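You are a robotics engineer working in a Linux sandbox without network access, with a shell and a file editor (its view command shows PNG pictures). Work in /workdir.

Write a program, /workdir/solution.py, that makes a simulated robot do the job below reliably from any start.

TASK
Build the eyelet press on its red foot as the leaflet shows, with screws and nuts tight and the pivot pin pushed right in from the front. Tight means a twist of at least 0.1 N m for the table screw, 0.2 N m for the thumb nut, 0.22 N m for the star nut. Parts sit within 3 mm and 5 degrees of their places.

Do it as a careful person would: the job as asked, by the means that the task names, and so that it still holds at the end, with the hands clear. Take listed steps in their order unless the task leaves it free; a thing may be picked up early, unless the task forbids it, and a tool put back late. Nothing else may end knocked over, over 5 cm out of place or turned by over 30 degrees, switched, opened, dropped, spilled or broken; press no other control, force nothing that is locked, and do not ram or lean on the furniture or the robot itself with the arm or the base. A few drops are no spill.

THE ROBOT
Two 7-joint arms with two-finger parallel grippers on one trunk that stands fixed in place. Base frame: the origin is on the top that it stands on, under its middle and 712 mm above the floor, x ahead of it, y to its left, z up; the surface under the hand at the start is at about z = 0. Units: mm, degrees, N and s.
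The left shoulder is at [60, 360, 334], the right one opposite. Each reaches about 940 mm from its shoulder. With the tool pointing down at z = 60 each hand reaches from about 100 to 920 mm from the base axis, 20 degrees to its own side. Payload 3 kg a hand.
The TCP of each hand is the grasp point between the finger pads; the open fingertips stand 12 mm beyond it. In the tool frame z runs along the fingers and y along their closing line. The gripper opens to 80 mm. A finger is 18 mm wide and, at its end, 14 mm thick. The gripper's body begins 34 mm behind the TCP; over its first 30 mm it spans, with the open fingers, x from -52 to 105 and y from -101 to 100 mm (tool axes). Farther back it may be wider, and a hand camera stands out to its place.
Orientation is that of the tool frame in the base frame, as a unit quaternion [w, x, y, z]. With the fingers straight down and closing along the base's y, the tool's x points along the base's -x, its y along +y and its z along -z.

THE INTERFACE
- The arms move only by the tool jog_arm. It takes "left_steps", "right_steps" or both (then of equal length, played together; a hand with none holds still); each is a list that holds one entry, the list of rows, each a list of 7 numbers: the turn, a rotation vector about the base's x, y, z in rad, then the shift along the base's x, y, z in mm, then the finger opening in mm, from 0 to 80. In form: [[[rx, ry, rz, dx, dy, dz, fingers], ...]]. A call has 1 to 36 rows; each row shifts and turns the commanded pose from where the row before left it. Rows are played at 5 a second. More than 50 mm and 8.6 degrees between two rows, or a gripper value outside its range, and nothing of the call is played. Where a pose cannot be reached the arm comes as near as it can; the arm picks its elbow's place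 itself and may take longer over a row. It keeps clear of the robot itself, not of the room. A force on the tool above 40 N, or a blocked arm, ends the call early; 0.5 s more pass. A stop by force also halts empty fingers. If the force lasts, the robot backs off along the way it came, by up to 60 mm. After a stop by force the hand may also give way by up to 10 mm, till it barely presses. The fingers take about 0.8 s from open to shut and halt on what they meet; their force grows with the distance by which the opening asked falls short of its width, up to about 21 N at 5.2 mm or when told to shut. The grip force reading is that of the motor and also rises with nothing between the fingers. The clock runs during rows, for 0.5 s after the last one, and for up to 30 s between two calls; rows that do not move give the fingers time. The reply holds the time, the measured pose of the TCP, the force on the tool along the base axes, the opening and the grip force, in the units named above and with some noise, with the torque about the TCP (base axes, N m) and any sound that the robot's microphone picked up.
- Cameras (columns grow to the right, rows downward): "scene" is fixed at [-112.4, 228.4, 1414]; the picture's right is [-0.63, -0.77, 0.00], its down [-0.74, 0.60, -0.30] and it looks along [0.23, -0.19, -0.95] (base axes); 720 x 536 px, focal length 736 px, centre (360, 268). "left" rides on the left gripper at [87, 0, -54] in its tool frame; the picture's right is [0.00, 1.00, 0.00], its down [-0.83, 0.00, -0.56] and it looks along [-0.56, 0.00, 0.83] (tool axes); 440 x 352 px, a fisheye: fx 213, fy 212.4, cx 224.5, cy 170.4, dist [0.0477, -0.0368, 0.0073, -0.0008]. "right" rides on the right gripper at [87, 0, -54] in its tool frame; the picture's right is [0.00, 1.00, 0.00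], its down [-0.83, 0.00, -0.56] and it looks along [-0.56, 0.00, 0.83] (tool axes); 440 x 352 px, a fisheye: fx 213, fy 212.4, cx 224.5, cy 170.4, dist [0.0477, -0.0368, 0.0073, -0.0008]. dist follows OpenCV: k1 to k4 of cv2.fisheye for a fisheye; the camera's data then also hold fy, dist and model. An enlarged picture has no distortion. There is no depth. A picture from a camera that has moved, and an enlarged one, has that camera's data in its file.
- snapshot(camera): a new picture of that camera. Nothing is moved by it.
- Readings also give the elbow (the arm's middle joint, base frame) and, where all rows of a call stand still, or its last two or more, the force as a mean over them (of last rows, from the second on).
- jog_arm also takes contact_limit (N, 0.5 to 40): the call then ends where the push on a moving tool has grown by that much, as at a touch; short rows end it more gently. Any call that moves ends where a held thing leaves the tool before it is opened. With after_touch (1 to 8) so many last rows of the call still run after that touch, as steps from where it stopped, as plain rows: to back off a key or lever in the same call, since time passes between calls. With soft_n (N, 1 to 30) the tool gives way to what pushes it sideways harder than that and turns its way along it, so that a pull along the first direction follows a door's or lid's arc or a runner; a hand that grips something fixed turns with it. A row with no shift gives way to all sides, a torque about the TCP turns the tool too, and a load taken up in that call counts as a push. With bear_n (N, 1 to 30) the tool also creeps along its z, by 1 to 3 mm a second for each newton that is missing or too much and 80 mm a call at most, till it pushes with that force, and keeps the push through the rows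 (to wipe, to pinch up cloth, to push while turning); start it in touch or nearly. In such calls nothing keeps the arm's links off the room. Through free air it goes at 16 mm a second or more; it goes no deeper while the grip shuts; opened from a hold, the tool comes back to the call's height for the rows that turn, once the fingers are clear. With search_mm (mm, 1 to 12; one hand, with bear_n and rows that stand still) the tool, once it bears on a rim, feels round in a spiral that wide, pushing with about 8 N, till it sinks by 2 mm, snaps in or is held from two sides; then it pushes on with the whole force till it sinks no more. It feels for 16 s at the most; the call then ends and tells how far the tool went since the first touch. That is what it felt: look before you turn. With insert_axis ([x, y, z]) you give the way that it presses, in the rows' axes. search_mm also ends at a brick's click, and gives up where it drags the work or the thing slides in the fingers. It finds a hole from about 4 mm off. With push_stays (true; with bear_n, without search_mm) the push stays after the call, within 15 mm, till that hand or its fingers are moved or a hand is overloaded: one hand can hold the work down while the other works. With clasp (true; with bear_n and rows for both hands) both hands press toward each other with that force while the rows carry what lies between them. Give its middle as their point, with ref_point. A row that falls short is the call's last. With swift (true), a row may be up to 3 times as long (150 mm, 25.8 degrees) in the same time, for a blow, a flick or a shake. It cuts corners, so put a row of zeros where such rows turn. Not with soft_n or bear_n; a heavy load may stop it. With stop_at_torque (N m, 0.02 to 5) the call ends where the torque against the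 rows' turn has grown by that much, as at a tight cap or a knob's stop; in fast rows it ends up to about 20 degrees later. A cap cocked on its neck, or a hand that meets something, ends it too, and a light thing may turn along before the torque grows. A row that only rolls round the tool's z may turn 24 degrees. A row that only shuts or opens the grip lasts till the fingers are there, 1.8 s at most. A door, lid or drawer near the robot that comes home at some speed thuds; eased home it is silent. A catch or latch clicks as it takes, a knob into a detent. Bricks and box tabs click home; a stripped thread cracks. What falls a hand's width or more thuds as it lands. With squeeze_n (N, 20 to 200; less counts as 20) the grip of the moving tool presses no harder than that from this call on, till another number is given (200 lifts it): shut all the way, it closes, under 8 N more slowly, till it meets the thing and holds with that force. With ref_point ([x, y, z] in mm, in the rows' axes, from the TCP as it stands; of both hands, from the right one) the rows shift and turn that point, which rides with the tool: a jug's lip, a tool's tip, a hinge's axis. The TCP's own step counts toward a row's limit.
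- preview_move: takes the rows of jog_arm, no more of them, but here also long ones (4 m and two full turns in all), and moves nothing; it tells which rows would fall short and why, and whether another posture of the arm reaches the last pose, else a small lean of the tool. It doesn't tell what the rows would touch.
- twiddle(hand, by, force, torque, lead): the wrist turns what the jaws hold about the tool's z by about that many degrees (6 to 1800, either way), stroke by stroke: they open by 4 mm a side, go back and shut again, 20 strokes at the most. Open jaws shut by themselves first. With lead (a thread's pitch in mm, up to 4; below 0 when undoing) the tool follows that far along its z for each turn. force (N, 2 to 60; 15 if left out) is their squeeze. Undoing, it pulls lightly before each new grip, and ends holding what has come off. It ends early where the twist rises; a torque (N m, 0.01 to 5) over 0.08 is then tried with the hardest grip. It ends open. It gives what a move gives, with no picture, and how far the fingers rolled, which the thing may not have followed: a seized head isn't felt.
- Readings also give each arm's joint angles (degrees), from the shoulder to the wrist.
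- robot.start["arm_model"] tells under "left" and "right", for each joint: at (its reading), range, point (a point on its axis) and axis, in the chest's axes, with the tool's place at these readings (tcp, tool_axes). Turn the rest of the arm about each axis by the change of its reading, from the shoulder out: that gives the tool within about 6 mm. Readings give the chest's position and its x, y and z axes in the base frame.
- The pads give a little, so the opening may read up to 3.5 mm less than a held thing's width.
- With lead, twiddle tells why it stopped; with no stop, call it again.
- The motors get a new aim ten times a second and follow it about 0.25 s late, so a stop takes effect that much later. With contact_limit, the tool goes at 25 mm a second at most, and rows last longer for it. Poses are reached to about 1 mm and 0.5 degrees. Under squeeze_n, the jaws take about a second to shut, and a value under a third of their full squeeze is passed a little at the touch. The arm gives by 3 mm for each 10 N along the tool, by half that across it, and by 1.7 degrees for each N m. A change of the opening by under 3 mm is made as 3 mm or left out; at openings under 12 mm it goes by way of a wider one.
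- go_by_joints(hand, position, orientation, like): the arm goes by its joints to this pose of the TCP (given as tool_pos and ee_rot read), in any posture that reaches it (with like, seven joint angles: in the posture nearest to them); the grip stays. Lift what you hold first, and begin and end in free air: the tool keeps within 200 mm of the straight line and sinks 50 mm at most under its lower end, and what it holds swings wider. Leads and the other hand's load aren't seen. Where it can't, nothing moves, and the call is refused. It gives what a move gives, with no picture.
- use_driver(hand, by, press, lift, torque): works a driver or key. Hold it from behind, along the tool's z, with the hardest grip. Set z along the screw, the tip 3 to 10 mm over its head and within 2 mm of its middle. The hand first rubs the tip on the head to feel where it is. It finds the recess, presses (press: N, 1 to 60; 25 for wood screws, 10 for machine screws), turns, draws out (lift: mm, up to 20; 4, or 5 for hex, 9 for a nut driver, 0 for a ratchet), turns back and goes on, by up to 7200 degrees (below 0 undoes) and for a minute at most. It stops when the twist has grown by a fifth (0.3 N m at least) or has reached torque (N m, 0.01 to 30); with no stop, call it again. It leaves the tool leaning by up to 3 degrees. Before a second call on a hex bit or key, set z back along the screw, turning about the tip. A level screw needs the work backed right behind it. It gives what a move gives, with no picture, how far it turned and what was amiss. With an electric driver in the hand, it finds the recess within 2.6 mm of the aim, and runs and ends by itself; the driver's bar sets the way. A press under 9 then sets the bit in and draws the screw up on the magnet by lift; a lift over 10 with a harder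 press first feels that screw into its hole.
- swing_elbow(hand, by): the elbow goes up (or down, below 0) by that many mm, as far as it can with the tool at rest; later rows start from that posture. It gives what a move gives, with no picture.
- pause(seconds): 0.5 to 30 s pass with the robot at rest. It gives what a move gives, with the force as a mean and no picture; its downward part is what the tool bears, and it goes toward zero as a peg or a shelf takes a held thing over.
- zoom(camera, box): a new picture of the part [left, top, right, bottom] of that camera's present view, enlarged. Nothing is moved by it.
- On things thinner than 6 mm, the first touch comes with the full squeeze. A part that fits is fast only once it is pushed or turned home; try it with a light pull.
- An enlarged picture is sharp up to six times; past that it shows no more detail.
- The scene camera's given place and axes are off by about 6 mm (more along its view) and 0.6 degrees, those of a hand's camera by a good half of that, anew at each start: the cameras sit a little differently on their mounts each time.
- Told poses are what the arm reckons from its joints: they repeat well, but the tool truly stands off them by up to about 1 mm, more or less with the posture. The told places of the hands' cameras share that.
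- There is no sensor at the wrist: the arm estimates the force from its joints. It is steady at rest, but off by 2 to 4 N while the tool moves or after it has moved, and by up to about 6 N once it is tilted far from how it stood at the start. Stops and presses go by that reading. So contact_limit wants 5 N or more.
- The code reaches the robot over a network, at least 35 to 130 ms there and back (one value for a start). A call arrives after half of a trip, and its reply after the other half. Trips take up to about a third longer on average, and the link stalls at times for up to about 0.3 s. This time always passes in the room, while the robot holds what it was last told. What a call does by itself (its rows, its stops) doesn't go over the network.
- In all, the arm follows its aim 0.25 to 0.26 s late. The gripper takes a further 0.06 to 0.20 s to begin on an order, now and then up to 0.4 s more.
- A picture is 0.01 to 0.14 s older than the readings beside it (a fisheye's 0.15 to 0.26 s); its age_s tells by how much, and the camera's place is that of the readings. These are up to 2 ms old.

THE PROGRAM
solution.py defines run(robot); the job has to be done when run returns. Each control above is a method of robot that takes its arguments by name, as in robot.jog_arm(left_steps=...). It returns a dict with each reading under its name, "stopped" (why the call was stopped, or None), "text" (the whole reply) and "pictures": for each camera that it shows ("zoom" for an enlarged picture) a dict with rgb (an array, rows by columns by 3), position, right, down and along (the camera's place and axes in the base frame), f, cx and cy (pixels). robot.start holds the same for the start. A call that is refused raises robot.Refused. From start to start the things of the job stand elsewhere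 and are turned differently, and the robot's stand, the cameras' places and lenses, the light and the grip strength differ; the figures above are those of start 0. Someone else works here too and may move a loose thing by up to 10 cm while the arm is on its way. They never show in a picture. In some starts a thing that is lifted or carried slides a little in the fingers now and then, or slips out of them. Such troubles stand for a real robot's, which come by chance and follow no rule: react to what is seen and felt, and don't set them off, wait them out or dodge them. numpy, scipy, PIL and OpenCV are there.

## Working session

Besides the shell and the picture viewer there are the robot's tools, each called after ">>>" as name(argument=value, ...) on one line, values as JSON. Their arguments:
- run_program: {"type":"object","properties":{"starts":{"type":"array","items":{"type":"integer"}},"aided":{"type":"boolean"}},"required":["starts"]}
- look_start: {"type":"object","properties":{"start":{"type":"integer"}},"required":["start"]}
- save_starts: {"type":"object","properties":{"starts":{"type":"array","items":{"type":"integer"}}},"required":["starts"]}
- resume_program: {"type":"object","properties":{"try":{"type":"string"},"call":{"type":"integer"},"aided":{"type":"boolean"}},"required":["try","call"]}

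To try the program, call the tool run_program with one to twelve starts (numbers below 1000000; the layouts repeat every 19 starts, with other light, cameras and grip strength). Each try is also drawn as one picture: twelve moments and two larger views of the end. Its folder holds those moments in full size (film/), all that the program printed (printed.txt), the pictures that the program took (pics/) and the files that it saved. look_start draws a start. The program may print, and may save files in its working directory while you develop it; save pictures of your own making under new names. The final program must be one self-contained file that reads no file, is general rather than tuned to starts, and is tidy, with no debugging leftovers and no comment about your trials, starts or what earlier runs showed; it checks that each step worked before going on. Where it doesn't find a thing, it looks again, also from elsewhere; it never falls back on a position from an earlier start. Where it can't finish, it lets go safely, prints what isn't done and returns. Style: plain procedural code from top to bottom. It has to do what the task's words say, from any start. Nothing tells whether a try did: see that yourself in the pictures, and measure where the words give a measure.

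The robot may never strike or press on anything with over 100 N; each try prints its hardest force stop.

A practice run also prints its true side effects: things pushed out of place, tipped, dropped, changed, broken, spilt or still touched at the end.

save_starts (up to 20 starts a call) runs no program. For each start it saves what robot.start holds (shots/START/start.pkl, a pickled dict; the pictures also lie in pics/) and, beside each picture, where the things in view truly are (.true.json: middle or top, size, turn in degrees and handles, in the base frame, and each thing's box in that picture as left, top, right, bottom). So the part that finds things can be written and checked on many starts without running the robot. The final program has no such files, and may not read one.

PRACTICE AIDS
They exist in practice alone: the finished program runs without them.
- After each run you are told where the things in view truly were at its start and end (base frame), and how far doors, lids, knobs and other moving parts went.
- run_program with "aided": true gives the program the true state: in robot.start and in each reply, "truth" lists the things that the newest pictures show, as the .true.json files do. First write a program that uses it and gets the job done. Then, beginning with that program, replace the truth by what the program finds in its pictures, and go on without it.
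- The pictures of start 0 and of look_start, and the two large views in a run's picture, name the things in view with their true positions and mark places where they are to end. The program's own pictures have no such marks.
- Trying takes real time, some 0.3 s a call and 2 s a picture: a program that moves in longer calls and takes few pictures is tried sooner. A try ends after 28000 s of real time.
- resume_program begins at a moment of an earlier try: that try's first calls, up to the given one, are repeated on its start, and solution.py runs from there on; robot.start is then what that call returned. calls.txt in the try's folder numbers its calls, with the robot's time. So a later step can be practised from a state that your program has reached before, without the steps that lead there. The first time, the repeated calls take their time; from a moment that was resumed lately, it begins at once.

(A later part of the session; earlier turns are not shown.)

```bash
cd /workdir; cat dev/mod.py dev/parts.py
```

```text
def disc(width, x=0., y=0., sides=36):
    a = np.arange(sides) * 2 * np.pi / sides
    return np.c_[x + width / 2 * np.cos(a), y + width / 2 * np.sin(a)]


def oblong(length, width, x=0., y=0., corner=0., steps=5):
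    outline = []
    for k, (sx, sy) in enumerate([(1, 1), (-1, 1), (-1, -1), (1, -1)]):
        for a in (k + np.linspace(0, 1, steps if corner else 1)) * np.pi / 2:
            outline.append([x + sx * (length / 2 - corner) + corner * np.cos(a),
                            y + sy * (width / 2 - corner) + corner * np.sin(a)])
    return np.array(outline)


def prism(outline, low, high, use='tbs', at=np.eye(4), weight=1., taper=1.):
    """A piece of a model. Its edges in use: t(op), b(ottom), s(ides); h marks a hole's rim or a line."""
    ring = np.asarray(outline, float)
    return dict(lower=np.c_[ring, np.full(len(ring), low)], upper=np.c_[ring * taper, np.full(len(ring), high)],
                use=use, at=at, weight=weight)


def hole(outline, height, at=np.eye(4), weight=2.):
    return prism(outline, height, height, 'th', at, weight)


def lathed(at, *steps):
    """The pieces of a round thing, from its (place along the axis, width, edges in use up to there)."""
    return [prism(disc(a[1]), a[0], b[0], b[2], at, taper=b[1] / a[1]) for a, b in zip(steps, steps[1:])]


def between(a, b, gap):
    """Points from a to b, ends included, no farther apart than the gap."""
    return np.linspace(a, b, 1 + int(np.ceil(np.linalg.norm(b - a, axis=-1).max() / gap)))


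def edges_of(piece):
    """Rows of point, direction, the two faces' normals, whether only an outline shows, and length."""
    lower, upper, use = piece['lower'], piece['upper'], piece['use']
    side = np.roll(lower, -1, 0) - lower
    up = np.array([0, 0, 1.])
    out = unit(np.cross(side, upper - lower))
    gap = np.clip(np.linalg.norm(side, axis=1).sum() / 70, .8, 6)
    rows = []
    for i in range(len(lower)):
        following = (i + 1) % len(lower)
        for mark, a, b, one, two in (('t', upper[i], upper[following], up, up if 'h' in use else out[i]),
                                     ('b', lower[i], lower[following], -up, out[i]),
                                     ('s', lower[i], upper[i], out[i - 1], out[i])):
            length = np.linalg.norm(b - a)
            count = int(np.clip(length / gap, 1, 20 if mark == 's' else 60))
            for s in (np.arange(count) + .5) / count if mark in use else ():
                rows.append([*(a + s * (b - a)), *unit(b - a), *one, *two, mark == 's' and one @ two > .8, length / count])
    return np.array(rows).reshape(-1, 14)


def skin_of(piece, gap):
    """Points all over a piece's surface."""
    lower, upper = piece['lower'], piece['upper']
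    both = np.stack([lower, upper], 1)
    rims = np.concatenate([between(a, b, gap)[:-1] for a, b in zip(both, np.roll(both, -1, 0))])
    stations = [lower.mean(0), rims[:, 0], rims[:, 1], upper.mean(0)]
    points = np.concatenate([between(a, b, gap).reshape(-1, 3) for a, b in zip(stations, stations[1:])])
    points = np.r_[rims[:, 1], rims[:, 0], points]
    return carry(piece['at'], points[np.unique(np.round(points / (.7 * gap)), axis=0, return_index=True)[1]])


def ball_round(points):
    middle = (points.min(0) + points.max(0)) / 2
    return np.r_[middle, np.linalg.norm(points - middle, axis=1).max()]


def build(*pieces, gap=3.):
    """A model: its edges, the planes that bound each solid piece, and its skin. The first piece gives its colour."""
    rows, planes, skin = [], [], []
    for piece in pieces:
        edges, at = edges_of(piece), piece['at']
        rows.append(np.c_[carry(at, edges[:, :3]), (edges[:, 3:12].reshape(-1, 3) @ at[:3, :3].T).reshape(-1, 9),
                          edges[:, 12], edges[:, 13] * piece['weight']])
        if 'h' not in piece['use']:
            normals = np.r_[disc(2, sides=16) @ np.eye(2, 3), [[0, 0, 1], [0, 0, -1]]]
            low, high = ((piece[end] @ normals.T).max(0) for end in ('lower', 'upper'))
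            reach = np.r_[np.minimum(low, high)[:16] - .3, high[16] - .2, low[17] - .2]
            reach[:16] -= .007 * (reach[0] + reach[8]) * (len(piece['lower']) > 30)
            planes.append(np.c_[normals, -reach] @ inv(at))
            skin.append(skin_of(piece, gap))
    rows = np.concatenate(rows)
    return dict(points=rows[:, :3], along=rows[:, 3:6], face1=rows[:, 6:9], face2=rows[:, 9:12], smooth=rows[:, 12] > 0,
                weight=rows[:, 13], planes=np.array(planes), skin=np.concatenate(skin),
                patch=skin[0][::1 + len(skin[0]) // 150], balls=np.array([ball_round(part) for part in skin]))
SIDEWAYS, OTHER_SIDE, LENGTHWAYS = frame(roll=90), frame(roll=-90), frame(tilt=90)
SHEET, CAGE = frame(tilt=-63.2), frame((0, 0, 265), tilt=-90)
CHEEK = [[34.3, 22], [66.3, 22], [66.3, 71], [59.3, 78], [41.3, 78], [34.3, 71]]
STAR = disc(2, sides=48) * (17.25 + 1.93 * np.cos(np.arange(48) * np.pi / 4))[:, None]
MODELS = dict(
    foot=build(prism(oblong(194, 84, 50, 0, 12), 1, 19), prism(oblong(190, 80, 50), 19, 20, ''), hole(disc(10.3), 20),
               *[hole(disc(5.8, x), 20) for x in (-28, 28)],
               *[prism(disc(10.4, x, side * y), 20, 24.3, 't', weight=.3) for x, y in ((-33, 35), (137, 31)) for side in (1, -1)],
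               prism(disc(6.1, 63), 20, 40.4, 's'), prism(oblong(20, 20, 117), 20, 98.5, 'bs', weight=2),
               prism(oblong(16.5, 16.5, 117), 98.5, 101.7, 't'), prism(disc(8, 117), 101.7, 121.2, 's'), gap=4),
    tray=build(prism(oblong(199, 148), 0, 8, 'tb'), prism(oblong(90.7, 32, -50, 52, 4), 8, 17.5, 't'),
               prism(oblong(32, 32, 22.2, 52, 4), 8, 19.8, 't'), hole(disc(10.4, 22.2, 52), 19.8),
               prism(oblong(32, 32, 72.1, 52, 4), 8, 37.5, 't'), prism(oblong(11.7, 23.8, -24), 8, 13, 't'),
               *[prism(oblong(7.3, 6, x, y), 8, 20.5, 't') for x in (61.5, 78) for y in (-36.5, -50.3)], gap=5),
    leaflet=build(prism(oblong(54, 123, 46, -134, 7), -1, 0, 't', SHEET, 2), prism(oblong(297, 420, 148.5), -2, 0, 't', SHEET),
                  *[hole(oblong(88, 80, 141 + 88 * row, 80 * column), 0, SHEET, .5) for row in (0, 1) for column in range(-2, 3)],
                  *[hole(oblong(88, width, 53, y), 0, SHEET, .5) for width, y in ((80, 160), (160, 40), (160, -120))], gap=10),
    fan=build(prism(disc(40, 10, -75), 40, 42, '', CAGE),
              *lathed(CAGE, (-5, 200, ''), (28, 268, ''), (38, 268, 'tb'), (73, 185, 't'), (81, 90, 't')),
              prism(disc(100), -110, -5, 's', CAGE), prism(disc(205, -10), 0, 22, 't'),
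              prism(disc(60, 40), 22, 220, ''), prism(disc(70, -62), 22, 55, ''), gap=12),
    driver=build(*lathed(LENGTHWAYS, (-25, 24.8, ''), (-8, 25.5, 'bs'), (-3, 23, 's'), (0, 16, 'st')),
                 *lathed(LENGTHWAYS, (-103, 18, ''), (-100, 26, 'bs'), (-95, 31, 's'), (-88, 32.5, 'st'), (-58, 32.5, 's'),
                         (-40, 29.5, 's'), (-25, 24.8, 's')),
                 prism(disc(6), 0, 86, 'st', LENGTHWAYS), *lathed(LENGTHWAYS, (86, 5.6, ''), (97, 5.4, 's'), (101, 1.5, 's'))),
    table=build(prism(oblong(80, 54, corner=4.2), 0, 8), hole(disc(10.9), 8), *[hole(disc(6.65, x), 8) for x in (-28, 28)]),
    screw=build(prism(disc(11), 18, 21.3), prism(disc(5.9), 1, 18, 's'), prism(disc(9), 21.3, 22, ''), prism(disc(4), 0, 1, ''), gap=2),
    anvil=build(prism(disc(20), 20.5, 30), prism(disc(9.8), 0, 20.5, 's'), prism(disc(5), 30, 34, 't', weight=.3)),
    guide=build(prism(oblong(36, 48, corner=2), 0, 10), prism(oblong(5, 48, -15.5), 10, 18, 'ts'), hole(disc(6.6, 4), 10)),
    thumb=build(prism(disc(25.8), 6.8, 16), prism(disc(15), 0, 6.8, 'bs'), hole(disc(6.3), 16)),
    tube=build(prism(oblong(32, 32, corner=3.4), 0, 60), hole(oblong(20.9, 20.9), 60)),
    arm=build(prism(oblong(156, 34, 59, 0, 7.8), 0, 21.6), hole(oblong(20.6, 20.6, 117), 21.6), hole(disc(13), 22),
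              prism(disc(30.9, sides=12), 21.6, 24.6, 't'), prism(CHEEK, 6.7, 12.7, at=SIDEWAYS),
              prism(CHEEK, -12.7, -6.7, at=SIDEWAYS), prism(oblong(3, 13.4, 35.8), 22, 56.9, 't'),
              hole(disc(8.8, 50.3, 65), 12.7, SIDEWAYS), hole(disc(8.8, 50.3, -65), 12.7, OTHER_SIDE)),
    spring=build(prism(disc(22.6), 0, 26)),
    collar=build(prism(disc(32), 0, 8), hole(disc(9), 8)),
    ram=build(prism(disc(22), 79.5, 88), prism(disc(11.8), 0, 79.5, 's')),
    star=build(prism(STAR, 5, 16), prism(disc(18), 0, 5, 'bs'), hole(disc(8.5), 16)),
    lever=build(prism(disc(17.6), -130, -76, 'bs', LENGTHWAYS), prism(oblong(64, 11.8, -44), -7, 7, 'tb'),
                prism([[-8, -12], [8, -12], [12, -8], [12, 8], [8, 12], [-8, 12], [-12, 8], [-12, -8]], -5.9, 5.9, at=SIDEWAYS),
                hole(disc(9), 5.9, SIDEWAYS), hole(disc(9), 5.9, OTHER_SIDE)),
    pin=build(prism(disc(19), 0, 12, at=SIDEWAYS), prism(disc(8), -36, 0, 's', SIDEWAYS)),
)
NEUTRAL = (-.05, .03)
COLOURS = dict(leaflet=((-1.3, -.4), (.15, .7), (.02, .3)), fan=((-.7, .2), (-.7, -.15), (-.2, .05)),
               foot=((-1.3, -.7), (.4, .7), (.15, .35)), arm=((-1.35, -.7), (.35, .65), (.12, .3)),
               tray=((-.9, -.2), (.55, 1.1), (-.25, -.05)), driver=((-.9, -.2), (-.8, -.3), (-.05, .2)),
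               table=((-.95, -.4), (0, .18), NEUTRAL), collar=((-.95, -.4), (0, .18), NEUTRAL),
               screw=((-1, -.2), (0, .25), NEUTRAL), ram=((-.9, -.2), (0, .2), NEUTRAL),
               guide=((-.6, .3), (0, .22), NEUTRAL), spring=((-1.3, -.6), (-.55, -.25), (-.03, .08)),
               anvil=((-1.15, -.4), (.6, 1.15), (-.27, -.1)), thumb=((-1.15, -.4), (.6, 1.15), (-.27, -.1)),
               pin=((-.8, -.2), (.9, 1.3), (-.45, -.28)), tube=((-1.6, -.8), (-.08, .1), NEUTRAL),
               star=((-1.6, -.85), (-.08, .1), NEUTRAL), lever=((-1.7, -.95), (-.08, .1), NEUTRAL))
LEVEL, ALL_ROUND = np.eye(4), range(0, 360, 4)
UPRIGHT = dict(foot=[(LEVEL, ALL_ROUND)], tray=[(LEVEL, ALL_ROUND)], leaflet=[(LEVEL, range(-20, 21, 2))],
               fan=[(LEVEL, range(-30, 51, 5))], driver=[(frame((0, 0, 12.3), tilt=3.5), range(0, 360, 3))],
               table=[(LEVEL, range(0, 180, 6))], guide=[(LEVEL, range(0, 360, 9))], tube=[(LEVEL, range(0, 90, 10))],
               arm=[(LEVEL, ALL_ROUND)], star=[(LEVEL, range(0, 60, 12))], anvil=[(LEVEL, [0]), (frame((0, 0, 8)), [0])],
               lever=[(frame((0, 0, height), tilt=-1.3), ALL_ROUND) for height in (12.3, 20.3)],
               **{name: [(LEVEL, [0])] for name in ('thumb', 'spring', 'collar')})
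SURE = dict(leaflet=.28, fan=.28, tray=.28, driver=.27, spring=.33)
```

```bash
cd /workdir; cat dev/body.py dev/io.py dev/plan.py
```

```text
def hand_boxes(opening):
    """The left half of a hand as boxes (low and high corners) in the tool frame: three of a finger, then the rest."""
    y = opening / 2
    return np.array([[[-10, y, -8], [10, y + 14, 12]], [[-10.5, y, -18], [10.5, y + 21, -8]],
                     [[-10.5, y, -34], [10.5, y + 27, -18]], [[-21, -102, -100], [21, 102, -33.3]],
                     [[-52, -17, -80], [-20, 17, -44]], [[20, -7, -100], [64, 7, -76]], [[64, -7, -95], [78, 7, -69]],
                     [[75, -15, -85], [107, 15, -47]], [[-44, -44, -160], [44, 44, -100]]])


def hand_balls(opening):
    y = opening / 2
    return np.array([*[[0, side * (y + 8), 2, 15] for side in (1, -1)], *[[0, side * (y + 13), -20, 20] for side in (1, -1)],
                     *[[0, place, height, 29] for place in (-82, -50, -17, 17, 50, 82) for height in (-53, -82)],
                     [-36, 0, -62, 28], [50, 0, -86, 20], [91, 0, -66, 28], [0, 0, -125, 52]])


def carry_balls(poses, balls):
    placed = np.tile(np.asarray(balls, float), (len(poses), 1, 1))
    placed[..., :3] = placed[..., :3] @ poses[:, :3, :3].transpose(0, 2, 1) + poses[:, None, :3, 3]
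    return placed


def arm_balls(hand, joints):
    """Tool poses, and balls (x, y, z, radius) that cover the links from the shoulder to the wrist."""
    poses, s = forward(hand, joints)
    shoulder, z = SHOULDER[hand] + 0 * s['top'], poses[:, :3, 2]
    balls = [(shoulder + way * s['axis2'], 82) for way in (-68, 0, 68)]
    balls += [(shoulder + way * s['upper'], 64) for way in (70, 140, 210, 270)]
    balls += [(s['elbow'] + way * s['axis4'], 64) for way in (-52, 0, 52)]
    balls += [(s['root'] + way * s['fore'] + aside * s['axis6'], radius) for way, aside, radius in
              ((60, 0, 64), (125, 5, 62), (190, 35, 56), (255, 66, 46), (320, 76, 46), (384, 76, 56), (384, 0, 58))]
    balls += [(s['knuckle'] + way * z, 54) for way in (-35, 10, 55)]
    return poses, np.stack([np.c_[centre, np.full(len(z), radius)] for centre, radius in balls], 1)


COLUMNS = np.array([[60 + x, side * 360, z, radius] for side in (1, -1) for x, z, radius in
                    ((0, 30, 80), (-70, 45, 94), (0, 110, 68), (0, 180, 66), (0, 250, 68))])
STAND = np.array([*[[19 - .222 * z, 0, z, 28] for z in range(130, 800, 30)], *[[-130, y, 860, 90] for y in (-50, 50)],
                  [0, 0, 8, 46], [0, 0, 55, 36], *[[x, 0, 100, 36] for x in (-100, -65, -30, 5)], [45, 0, 100, 26], *COLUMNS])
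# The robot keeps its hands some way off the arms' columns.
BERTHS = COLUMNS + [0, 0, 0, 22]


def robot_balls(hand, joints, opening=80):
    poses, links = arm_balls(hand, joints)
    return np.r_[links[0], carry_balls(poses, hand_balls(opening))[0]]
FLIP = np.diag([-1., 1, -1, 1])
STILL = [0.] * 6


def ask(control, **arguments):
    reply = getattr(state['robot'], control)(**arguments)
    state['reading'].update(reply)
    return reply


def read(hand, what):
    return np.array(state['reading'][f'{hand}_{what}'], float)


def tool(hand):
    pose = np.eye(4)
    pose[:3, :3] = Rotation.from_quat(np.roll(read(hand, 'ee_rot'), -1)).as_matrix()
    pose[:3, 3] = read(hand, 'tool_pos')
    return pose


def raised(pose, height):
    return frame((0, 0, height)) @ pose


def difference(pose, target):
    """The turn (rad) and shift from one pose to another, as in a row."""
    return np.r_[Rotation.from_matrix(target[:3, :3] @ pose[:3, :3].T).as_rotvec(), target[:3, 3] - pose[:3, 3]]


def jog(hand, rows, **options):
    """Plays rows; those without an opening keep the last one. Gives the reason of a stop, if any."""
    full = []
    for row in rows:
        state['opening'][hand] = row[6] if len(row) > 6 else state['opening'][hand]
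        full.append([float(value) for value in (*row[:6], state['opening'][hand])])
    for first in range(0, len(full), 36):
        stopped = ask('jog_arm', **{hand + '_steps': [full[first:first + 36]]}, **options)['stopped']
        if stopped:
            return stopped
    return None


def glide(hand, target, step=25., rest=0, **options):
    """Moves the tool along a straight line."""
    change = difference(tool(hand), target)
    count = int(np.ceil(max(np.linalg.norm(change[3:]) / step, np.linalg.norm(change[:3]) / .12, 1)))
    return jog(hand, [change / count] * count + [STILL] * rest, **options)


def line_up(hand, target, within=.25):
    """Corrects the tool's pose in free air till it is at the target."""
    for _ in range(6):
        miss = difference(tool(hand), target)
        if np.linalg.norm(miss[3:] * [1, 1, .5]) < within and np.linalg.norm(miss[:3]) < .004:
            return
        if glide(hand, target, 4, rest=2, contact_limit=8):
            raise Trouble('the hand met something while lining up')


def set_fingers(hand, opening):
    if opening != state['opening'][hand]:
        jog(hand, [[*STILL, opening]] * 3)
BACK_WALL, SIDE_WALL_FROM_FAN, LEAST_SIDE_ROOM = 695., 440., 590.


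def model_of(name):
    return MODELS[name.rstrip('12')]


def points_of(things):
    return np.concatenate([np.zeros((0, 3))] + [carry(pose, model_of(name)['skin']) for name, pose in things.items()])


def thinned(points, gap):
    return points[np.unique(np.round(points / gap) @ [1, 1e3, 1e6], return_index=True)[1]]


def surroundings(things, others, floor=0.):
    """What an arm keeps clear of: things, walls, a level below it, the stand and the given balls of the other arm."""
    side = state['things']['fan'][1, 3] + SIDE_WALL_FROM_FAN if 'fan' in state['things'] else LEAST_SIDE_ROOM
    points = points_of(things)
    return dict(points=points, tree=cKDTree(np.r_[thinned(points, 6), [[0, 0, -1e3]]], leafsize=32), side=side,
                floor=floor, others=np.r_[STAND, BERTHS, others])


def other_arm(hand):
    poses, links = arm_balls(OTHER[hand], read(OTHER[hand], 'joint angles'))
    return np.r_[links[0], carry_balls(poses, carried_balls(OTHER[hand]))[0]]


def ball_gaps(these, those):
    """Least gap between each row's balls and the others."""
    squares = (dot(these[..., :3], these[..., :3])[..., None] + dot(those[..., :3], those[..., :3])[..., None, :]
               - 2 * these[..., :3] @ np.swapaxes(those[..., :3], -1, -2))
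    return (np.sqrt(np.maximum(squares, 0)) - these[..., 3:] - those[..., None, :, 3]).min((-1, -2))


def room_gaps(balls, around):
    x, y, z, radius = np.moveaxis(balls, -1, 0)
    nearest = around['tree'].query(balls[..., :3], distance_upper_bound=105)[0]
    return (np.min([nearest, BACK_WALL - x, around['side'] - y, z - around['floor']], axis=0) - radius).min(-1)


def clearance(hand, joints, around, carried=None):
    """The free space round the arm in each posture; the hand and its load count if their balls are given."""
    poses, links = arm_balls(hand, joints)
    grip = carry_balls(poses, hand_balls(60) if carried is None else carried)
    outer = np.concatenate([links[:, 7:], grip], 1)
    counted = links[:, 7:] if carried is None else outer
    return np.min([room_gaps(counted, around), ball_gaps(counted, around['others']),
                   ball_gaps(outer[:, 9:], links[:, :6]), np.full(len(poses), 40)], axis=0)


def load_balls(name, hold):
    points = thinned(carry(hold, model_of(name)['skin']), 12)
    return np.c_[points, np.full(len(points), 8)]


def carried_balls(hand):
    balls = hand_balls(float(read(hand, 'width')))
    return np.r_[balls, load_balls(*state['held'][hand])] if hand in state['held'] else balls


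def hand_gap(pose, opening, balls):
    """The free space between the hand and the balls or the top; what lies under the fingertips doesn't count."""
    boxes = hand_boxes(opening)
    heights = pose[2, 3] + (boxes * [pose[2, 0], -abs(pose[2, 1]), pose[2, 2]]).min(1).sum(1)
    local = (balls[:, :3] - pose[:3, 3]) @ pose[:3, :3]
    near = (np.abs(local - [25, 0, -70]) - balls[:, 3:] < [100, 120, 105]).all(1)
    near &= balls[:, 2] + balls[:, 3] > min(heights[0] - .5, heights[1:].min() - 6)
    local, radii = local[near], balls[near, 3]
    local[:, 1] = np.abs(local[:, 1])
    gap = min(15., heights[3:].min()) if heights.min() > .5 else 0.
    for low, high in boxes if len(local) else ():
        outside = np.maximum(np.maximum(low - local, local - high), 0)
        gap = min(gap, (np.sqrt(dot(outside, outside)) - radii).min())
    return gap


def awkwardness(hand, joints):
    level = np.abs(forward(hand, joints)[1]['axis4'][:, 2])
    return 12 * level ** 2 + (joints[:, 2] / 60) ** 2 + (np.maximum(0, 22 - joint_room(joints)) / 6) ** 2


def posture_for(hand, poses, around, carried=None, near=None):
    """The cost and the joint angles (at the first pose) of the best posture that follows the poses freely."""
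    chain = inverse(hand, poses[0])
    if not len(chain):
        return np.inf, None
    cost = awkwardness(hand, chain) + (0 if near is None else np.abs(chain - near).max(1) / 60)
    keep = np.argsort(cost)[:24:2]
    first = chain = chain[keep]
    cost, gap = cost[keep], clearance(hand, first, around, carried)
    worst = np.zeros(len(first))
    for pose in poses[1:]:
        options = inverse(hand, pose)
        if not len(options):
            return np.inf, None
        jumps = np.linalg.norm(chain[:, None] - options, axis=2)
        chain = options[jumps.argmin(1)]
        worst = np.maximum(worst, awkwardness(hand, chain) + np.maximum(0, jumps.min(1) - 50) / 5)
        gap = np.minimum(gap, clearance(hand, chain, around))
    cost = np.where(gap > 10, cost + worst + ((40 - gap) / 12) ** 2, np.inf)
    return cost.min(), first[cost.argmin()]


def route(hand, goal, around):
    """Postures from the present one to the goal with free straight ways between them."""
    start, carried, chance = read(hand, 'joint angles'), carried_balls(hand), state['chance']
    ends = clearance(hand, np.array([start, goal]), around, carried)
    nodes = np.array([start, goal])
    for spread in (0, 10, 20, 35, 50):
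        extra = start + chance.uniform(-.1, 1.1, (8 * spread, 1)).clip(0, 1) * (goal - start)
        extra = extra + spread * (chance.normal(size=extra.shape) * [1, .6, .6, .8, .6, .8, 1] - [0, .5, 0, .3, 0, 0, 0])
        extra = extra[joint_room(extra) > 6]
        if len(extra):
            nodes = np.r_[nodes[:2], extra[clearance(hand, extra, around, carried) > 32]]
        lengths = np.linalg.norm((nodes[:, None] - nodes) * [1, 1, 1, 1, .5, .5, .3], axis=2) + 15
        free = set()
        for _ in range(120):
            before = dijkstra(lengths, indices=1, return_predecessors=True)[1]
            if before[0] < 0:
                break
            order = [0]
            while order[-1] != 1:
                order.append(before[order[-1]])
            for a, b in zip(order, order[1:]):
                if (a, b) not in free:
                    way = between(nodes[a], nodes[b], 4)
                    need = np.min([np.full(len(way), 22), *[gap - 3 + .3 * np.linalg.norm(way - end, axis=1)
                                                           for gap, end in zip(ends, (start, goal))]], axis=0)
                    if (clearance(hand, way, around, carried) < need).any():
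                        lengths[a, b] = lengths[b, a] = 0
                        break
                    free.add((a, b))
            else:
                return nodes[order[1:]]
    raise Trouble(f'no free way for the {hand} arm')


def go_by_joints(hand, start, end, halvings=2):
    """One straight stretch between postures. If it is refused, its halves are tried, and at last rows along it."""
    poses = forward(hand, between(start, end, 2))[0]
    try:
        stopped = ask('go_by_joints', hand=hand, position=poses[-1][:3, 3].tolist(), like=end.tolist(),
                      orientation=np.roll(Rotation.from_matrix(poses[-1][:3, :3]).as_quat(), 1).tolist())['stopped']
    except state['robot'].Refused:
        log('   refused', hand, start, end, 'other', read(OTHER[hand], 'joint angles'), pp(poses[-1]))
        if halvings:
            go_by_joints(hand, start, (start + end) / 2, halvings - 1)
            return go_by_joints(hand, (start + end) / 2, end, halvings - 1)
        stopped = any(glide(hand, pose, 5, contact_limit=15) for pose in poses[::-4][::-1])
    if stopped or not alike(tool(hand), poses[-1], 15, 6):
        raise Trouble(f'the {hand} arm was stopped on its way')


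def travel(hand, goal, floor=100.):
    """Takes the arm through free air to a posture."""
    state['plans'].pop(hand, None)
    for stop in route(hand, goal, surroundings(state['things'], other_arm(hand), floor)):
        start = read(hand, 'joint angles')
        if np.abs(stop - start).max() > 1:
            postures = np.linspace(start, stop, 1 + int(np.ceil((np.abs(stop - start) / [45, 45, 50, 50, 70, 70, 150]).max())))
            for a, b in zip(postures, postures[1:]):
                go_by_joints(hand, a, b)


def rests(hand):
    """Postures in which an arm waits, high and folded."""
    around = surroundings(state['things'], np.zeros((0, 4)))
    options = np.array([[-turn, -30, 0, 115, 0, 95, 0] for turn in (45, 80, 0, -30)], float)
    return options[clearance(hand, options, around, hand_balls(80)) > 30]
```

```bash
cd /workdir; cat dev/grasp.py dev/handle.py
```

```text
ANY_WAY, FOUR_WAYS, TWO_WAYS, CROSSWAYS = range(0, 360, 15), (0, 90, 180, 270), (0, 180), (90, 270)
# The turns about z that leave a thing the same.
SAME = dict(table=TWO_WAYS, tube=FOUR_WAYS, star=range(0, 360, 60),
            **dict.fromkeys(('screw', 'anvil', 'thumb', 'spring', 'collar', 'ram'), ANY_WAY))
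# Where a thing is gripped: x, height of the fingertips, yaws, width, drawback.
GRIPS = dict(table=[(0, 1.5, (0,), 54, 0), (18, 1.5, TWO_WAYS, 54, 9)], screw=[(0, 15, (0,), 11, 0)],
             anvil=[(0, 21.5, (0,), 20, 0)], thumb=[(0, 6.5, (0,), 25.8, 0)], tube=[(0, 46, (0,), 32, 0)],
             guide=[(0, 1.5, TWO_WAYS, 48, 0), (-8, 1.5, TWO_WAYS, 48, 1), (0, 1.5, CROSSWAYS, 36, 2)],
             arm=[(50, 58, (180,), 25.4, 0), (50, 58, (0,), 25.4, 3), (100, 6, TWO_WAYS, 34, 14), (10, 6, TWO_WAYS, 34, 16)],
             spring=[(0, 10, (0,), 22.6, 0)], collar=[(0, 1.2, (0,), 32, 0)], ram=[(0, 80, (0,), 22, 0)],
             star=[(0, 6, (0,), 34, 0), (0, 6, (30,), 38, 3)], pin=[(-13, -10, (0,), 19, 0)],
             lever=[(-60, -6, (0,), 11.8, 2), (-60, -6, (180,), 11.8, 0), (-36, -6, TWO_WAYS, 11.8, 4),
                    (-100, -6, TWO_WAYS, 17.6, 12), (-2, 1, TWO_WAYS, 11.8, 12)],
             driver=[(-42, -11, TWO_WAYS, 33, 0), (-17, -11, TWO_WAYS, 27, 3), (-65, -11, TWO_WAYS, 34, 6)])
TILTS = {0: 0, 15: 4, -15: 5, 30: 8, -30: 10, 45: 14, -45: 18}
PLAY = 12.
UP = np.array([0, 0, 1.])


def kind(name):
    return name.rstrip('12')


def grips_of(name):
    """Rows of drawback, the tool's pose in the thing's frame, and width; the best first."""
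    rows = []
    for x, tips, yaws, width, drawback in GRIPS[kind(name)]:
        for tilt, cost in TILTS.items():
            height = tips + 12 * np.cos(np.radians(tilt)) + 10 * abs(np.sin(np.radians(tilt)))
            poses = [frame((x, 0, height), yaw, tilt) @ FLIP for yaw in (TWO_WAYS if name == 'pin' else yaws)]
            rows += [(drawback + cost, frame(yaw=90 * (name == 'pin')) @ pose, width) for pose in poses]
    return sorted(rows, key=lambda row: row[0])


def equals(name, pose):
    """Rows of a cost and a pose in which the thing is as good as in this one."""
    return [(0, pose @ frame(yaw=yaw)) for yaw in SAME.get(kind(name), (0,))]


def takeable(name, pose, width):
    """Like equals, with the poses into which the closing fingers would rock the lever."""
    rolls = (6, -6, 12, -12) if name == 'lever' and width < 15 else ()
    return equals(name, pose) + [(abs(roll), pose @ frame(roll=roll)) for roll in rolls]


def scenes_for(hand, things):
    """For each posture in which the other arm may wait: a cost, that posture, and the surroundings; the best first."""
    around, waits = surroundings(things, np.zeros((0, 4))), rests(OTHER[hand])
    there = np.abs(waits - read(OTHER[hand], 'joint angles')).max(1) < 10
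    costs = np.where(there, 0, 8 if hand in state['held'] else 2 * (there.any() | (np.arange(len(waits)) > 0)))
    return [(costs[index], waits[index], dict(around, others=np.r_[around['others'], robot_balls(OTHER[hand], waits[index])]))
            for index in np.argsort(costs)]


def tightness(poses, opening, solids, spare):
    """The cost of how near the hand comes to things, and to the columns, in these poses."""
    gap = spare + min(hand_gap(pose, opening, solids) for pose in poses)
    if gap < 2:
        return np.inf
    near = [pose for pose in poses if ball_gaps(np.r_[pose[:3, 3], 0][None], BERTHS) < 170]
    return (max(0, 11 - gap) / 3) ** 2 + 1.5 * (15 - min([15] + [hand_gap(raised(pose, 100), opening, BERTHS + [0, 0, 100, 0]) for pose in near]))


def ways_out(hand, pose, rise, opening, load, solids, around):
    """Rows of a cost and the poses of a bend and of an end from which the arm can travel."""
    bend, found = raised(pose, rise), []
    slants = [-pose[:3, 2], *[unit(np.r_[side, height]) for height in (1.5, .4) for side in disc(2, sides=8)]]
    for direction in [UP, *slants]:
        poses = np.array([frame(direction * way) @ bend for way in range(0, 300, 20)])
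        balls = carry_balls(poses, np.r_[hand_balls(opening), load])
        free = np.minimum(room_gaps(balls, dict(around, floor=100.)), ball_gaps(balls, around['others']))
        last = np.minimum(free, 24).argmax()
        if free[last] > 16 and (last < 1 or room_gaps(balls[1:last + 1, -len(load):], around).min() > -3):
            cost = tightness(poses[:last + 1], opening, solids, -2)
            found.append((cost + 3 * (direction is not UP) + last / 10, bend, poses[last]))
            if direction is UP and cost < .2 and len(inverse(hand, poses[last])) > 20:
                break
    return sorted(found, key=lambda row: row[0])


def reach(hand, name, places, grip, width, scenes, moves=(LEVEL,), rise=25., limit=np.inf, spare=0.):
    """The cheapest way to have the gripped thing at one of the places, moved from it by each of the moves."""
    around, best, options, opening = scenes[0][2], dict(cost=limit), [], width + PLAY
    solids = np.r_[np.c_[around['points'], np.zeros(len(around['points']))], STAND]
    solids = solids[np.linalg.norm((solids[:, :3] - places[0][1][:3, 3])[:, :2], axis=1) < 420]
    load = load_balls(name, inv(grip))
    for cost, place in places:
        poses = [place @ move @ grip for move in moves]
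        if poses[0][2, 2] < -.6 and len(inverse(hand, poses[0])):
            way = [*poses, *[raised(poses[0], height) for height in np.arange(rise, 5, -15)]]
            cost += tightness([raised(pose, spare / 2) for pose in way], opening, solids, spare)
            cost += 10 * sum(alike(poses[0], pose, 15, angle) for side, pose in state['failed'] if side == hand for angle in (25, 181))
            options.append((cost, place, poses))
    for cost, place, poses in sorted(options, key=lambda option: option[0]):
        for more, wait, around in scenes:
            if cost + more + .5 > best['cost'] or posture_for(hand, poses, around)[0] + cost + more > best['cost']:
                continue
            for detour, bend, top in ways_out(hand, poses[0], rise, opening, load, solids, around):
                if cost + more + detour < best['cost']:
                    effort, joints = posture_for(hand, [top, frame((top - bend)[:3, 3] / 2) @ bend, bend, *poses], around)
                    if cost + more + detour + effort < best['cost']:
                        best = dict(cost=cost + more + detour + effort, hand=hand, place=place, grip=grip, width=width,
                                    bend=bend, top=top, joints=joints, wait=wait)
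    return best if 'hand' in best else None


def plan_move(name, things, goals, moves=(LEVEL,), rise=25., suits=None, limit=90.):
    """The cheapest way to take the thing so that it can be set down at one of the goals, or None."""
    others = {other: pose for other, pose in things.items() if other != name}
    scenes, best = {hand: scenes_for(hand, others) for hand in HANDS}, None
    own = np.c_[model_of(name)['skin'] + [0, 0, 100], np.zeros(len(model_of(name)['skin']))]
    for drawback, grip, width in grips_of(name):
        if suits and not suits(grip) or hand_gap(raised(grip, 100), width + PLAY, own) < 1.5:
            continue
        for hand in HANDS:
            taking = drawback + 2 < limit and reach(hand, name, takeable(name, things[name], width), grip, width, scenes[hand],
                                                    rise=40 if name == 'ram' else 25, limit=limit - drawback)
            setting = taking and reach(hand, name, goals, grip, width, scenes[hand], moves, rise, limit - drawback - taking['cost'])
            if setting:
                limit = drawback + taking['cost'] + setting['cost']
                best = dict(taking, total=limit)
    return best


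def free_places(name, things):
    """Rows of a cost and a pose on the top with room round it, where both hands reach."""
    resting = UPRIGHT[name][0][0]
    centre = ball_round(carry(resting, model_of(name)['skin']) * [1, 1, 0])
    points = thinned(points_of({other: pose for other, pose in things.items() if other != name}), 8)
    tree = cKDTree(np.r_[points[:, :2], disc(160), carry(things['foot'], oblong(330, 190, 50, corner=60) @ np.eye(2, 3))[:, :2]])
    spots = np.array([[x, y] for x in range(140, 520, 20) for y in range(-420, 421, 20)], float)
    ranges = np.array([np.linalg.norm(spots - SHOULDER[hand][:2], axis=1) for hand in HANDS])
    room = tree.query(spots)[0] - centre[3]
    merit = np.minimum(room, 70) - .4 * np.maximum(0, 300 - ranges.min(0)) - .1 * np.maximum(0, ranges.max(0) - 600)
    chosen = []
    for index in np.argsort(-merit):
        if len(chosen) < 5 and all(np.linalg.norm(spots[index] - spots[other]) > 70 for other in chosen):
            chosen.append(index)
    return [((70 - merit[index]) / 10, frame((*spots[index], 0), yaw) @ frame(-centre[:3]) @ resting)
            for index in chosen for yaw in range(0, 360, 45)]
def pictures(camera, point, *radii):
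    return [view for view in (look(camera, point, radius) for radius in radii) if view]


def regard(camera, name, pose):
    """A close picture of a thing, in a list that is empty if the camera doesn't have it in view."""
    ball = ball_round(carry(pose, model_of(name)['skin']))
    return pictures(camera, ball[:3], max(50, ball[3] + 15))


def confirm(name, views, spread=(3, .2, .01, 2)):
    """Sets a thing's pose by the views if they bear it out. Gives None if it isn't in sight."""
    if not views:
        return None
    pose, score, sight = settle(name, state['things'][name], views, spread)
    if score > .25 and sight > .1:
        state['things'][name] = pose
        return True
    return False if sight > .3 else None


def seen_shift(hand, base, point):
    """How the hand's camera sees a standing thing shifted from its noted pose, near a point on it."""
    pose = state['things'][base]
    return settle(base, pose, pictures(hand, point, 50) + regard(hand, base, pose), (1, .1, .01, .3))[0] @ inv(pose)


def go_to_top(plan):
    hand, other = plan['hand'], OTHER[plan['hand']]
    if np.abs(plan['wait'] - read(other, 'joint angles')).max() > 10:
        try:
            travel(other, plan['wait'])
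        except Trouble:
            park(hand)
            travel(other, plan['wait'])
    travel(hand, plan['joints'])
    state['plans'][hand] = plan
    careful(hand, plan['top'], 2)


def careful(hand, target, rest=0, limit=10):
    """Moves the tool along a straight line on which it should meet nothing."""
    stopped = glide(hand, target, 5, rest, contact_limit=limit)
    if stopped:
        raise Trouble(f'the {hand} hand was stopped: {stopped}')
    if not alike(tool(hand), target, 4, 3):
        raise Trouble(f'the {hand} hand fell short')


def advance(hand, way, distance, limit=7):
    """Moves the tool along a direction till it touches, by that distance at the most."""
    count = int(np.ceil(max(distance, 1) / 2))
    return jog(hand, [[0, 0, 0, *way * distance / count]] * count + [STILL], contact_limit=limit)


def holder(name):
    return next((hand for hand, (held, _) in state['held'].items() if held == name), None)


def fit_hold(hand, views, spread):
    """How the thing sits in the fingers, as the views show it, and the score. The spread's z is the way down."""
    name, hold = state['held'][hand]
    pose = tool(hand)
    plumb = pose @ frame(tilt=np.degrees(np.arctan2(-pose[2, 0], -pose[2, 2])))
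    seen, score, _ = settle(name, pose @ hold, views, spread, about=plumb)
    return inv(pose) @ seen, score


def see_hold(hand, views, spread=(1, .4, .1, .3, .5, .5)):
    state['held'][hand] = state['held'][hand][0], fit_hold(hand, views, spread)[0]


def check_hold(hand, more=()):
    """Makes sure that the thing is still held, and sees whether it has slid."""
    name, hold = state['held'][hand]
    if abs(read(hand, 'width') - state['width'][hand]) > 5:
        raise Trouble(f'the {name} has left the fingers')
    views = regard(hand, name, tool(hand) @ hold) + list(more)
    slid, score = fit_hold(hand, views, (.7, .3, 6, .3, 2.5, .3))
    if not alike(slid, hold, 1.2, 2) and score > fit_hold(hand, views, (.5, .3, .2, .3, .5, .3))[1] + .06:
        log('SLID', name, pp(slid @ inv(hold)))
        state['held'][hand] = name, slid
    return views


def take(name, plan):
    """Picks the thing up and lifts it to where the arm can travel."""
    hand, before = plan['hand'], state['things'][name]
    set_fingers(hand, plan['width'] + PLAY)
    go_to_top(plan)
    if confirm(name, regard(hand, name, before)) is False:
        raise Trouble(f'the {name} is not where it was')
    careful(hand, state['things'][name] @ inv(before) @ plan['bend'], 2)
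    if not confirm(name, regard(hand, name, state['things'][name])):
        raise Trouble(f'the {name} is not where it was')
    shift = state['things'][name] @ inv(before)
    target = shift @ plan['place'] @ plan['grip']
    line_up(hand, shift @ plan['bend'], .6)
    advance(hand, -UP, tool(hand)[2, 3] - target[2, 3])
    if not alike(tool(hand), target, 2.5, 2):
        raise Trouble(f'the fingers met something at the {name}')
    set_fingers(hand, 0)
    if abs(read(hand, 'width') + 1 - plan['width']) > 3.5:
        set_fingers(hand, plan['width'] + PLAY)
        raise Trouble(f'the fingers missed the {name}')
    off = inv(tool(hand)) @ target
    state['held'][hand] = name, frame(off[:3, 3] * [1, 0, 1], tilt=np.degrees(off[0, 2])) @ inv(plan['grip'])
    state['width'][hand] = float(read(hand, 'width'))
    see_hold(hand, regard(hand, name, state['things'].pop(name)))
    careful(hand, shift @ plan['bend'], limit=25)
    careful(hand, plan['top'], limit=15)


def bring(hand, goals, moves=(LEVEL,), rise=25.):
    """Carries the held thing to the given height over one of the goals; gives the plan."""
    name, hold = state['held'][hand]
    plan = reach(hand, name, goals, inv(hold), state['width'][hand], scenes_for(hand, state['things']), moves, rise, spare=2)
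    if not plan:
        raise Trouble(f'no way to set the {name} down as it is held')
    go_to_top(plan)
    check_hold(hand)
    careful(hand, plan['bend'] @ hold @ inv(state['held'][hand][1]), 2)
    return plan


def let_go(hand):
    name, hold = state['held'].pop(hand)
    state['things'][name] = tool(hand) @ hold
    set_fingers(hand, min(80., state['width'][hand] + 1 + PLAY))


def withdraw(plan, name):
    """Takes the open hand away and gives its pictures of the thing from the way."""
    hand = plan['hand']
    careful(hand, raised(tool(hand), plan['bend'][2, 3] - tool(hand)[2, 3]), 2, 15)
    views = regard(hand, name, state['things'][name])
    careful(hand, plan['top'], 2, 15)
    return views + regard(hand, name, state['things'][name])


def set_down(hand, goals):
    """Stands the held thing on the top, at one of the goals."""
    plan, name = bring(hand, goals), state['held'][hand][0]
    advance(hand, -UP, (tool(hand) @ state['held'][hand][1] - plan['place'])[2, 3] + 3, 6)
    let_go(hand)
    state['things'][name][2, 3] = plan['place'][2, 3]
    if confirm(name, withdraw(plan, name)) is False:
        raise Trouble(f'the {name} did not stay where it was put')


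def set_aside(name, plan=None):
    goals = free_places(name, state['things'])
    plan = plan or plan_move(name, state['things'], goals)
    if plan:
        take(name, plan)
        set_down(plan['hand'], goals)
    return bool(plan)


def make_room(name):
    """Moves the thing to a free place or, where it can't be taken, the parts next to it."""
    if name in UPRIGHT and set_aside(name):
        return
    own = cKDTree(points_of({name: state['things'][name]}))
    near = {other: own.query(points_of({other: pose}))[0].min() for other, pose in state['things'].items()
            if other in SEATS and other in UPRIGHT and other != name and other not in state['placed']}
    for count in (1, 2):
        for others in combinations(sorted((other for other in near if near[other] < 110), key=near.get), count):
            rest = {other: pose for other, pose in state['things'].items() if other not in others}
            if plan_move(name, rest, equals(name, rest[name])) and any(set_aside(other) for other in others):
                return
    raise Trouble(f'no way to take the {name}')


def fetch(name, goals, moves=(LEVEL,), rise=25., suits=None):
    """Takes the thing so that it can be set down at one of the goals; gives the hand."""
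    for limit in (36, 90, 90, 90):
        plan = plan_move(name, state['things'], goals, moves, rise, suits)
        if plan and plan['total'] > limit and name in UPRIGHT:
            easier = plan_move(name, state['things'], free_places(name, state['things']), limit=plan['total'] - 15)
            if easier and set_aside(name, easier):
                continue
        if plan:
            take(name, plan)
            return plan['hand']
        make_room(name)
    raise Trouble(f'no way to take the {name}')
```

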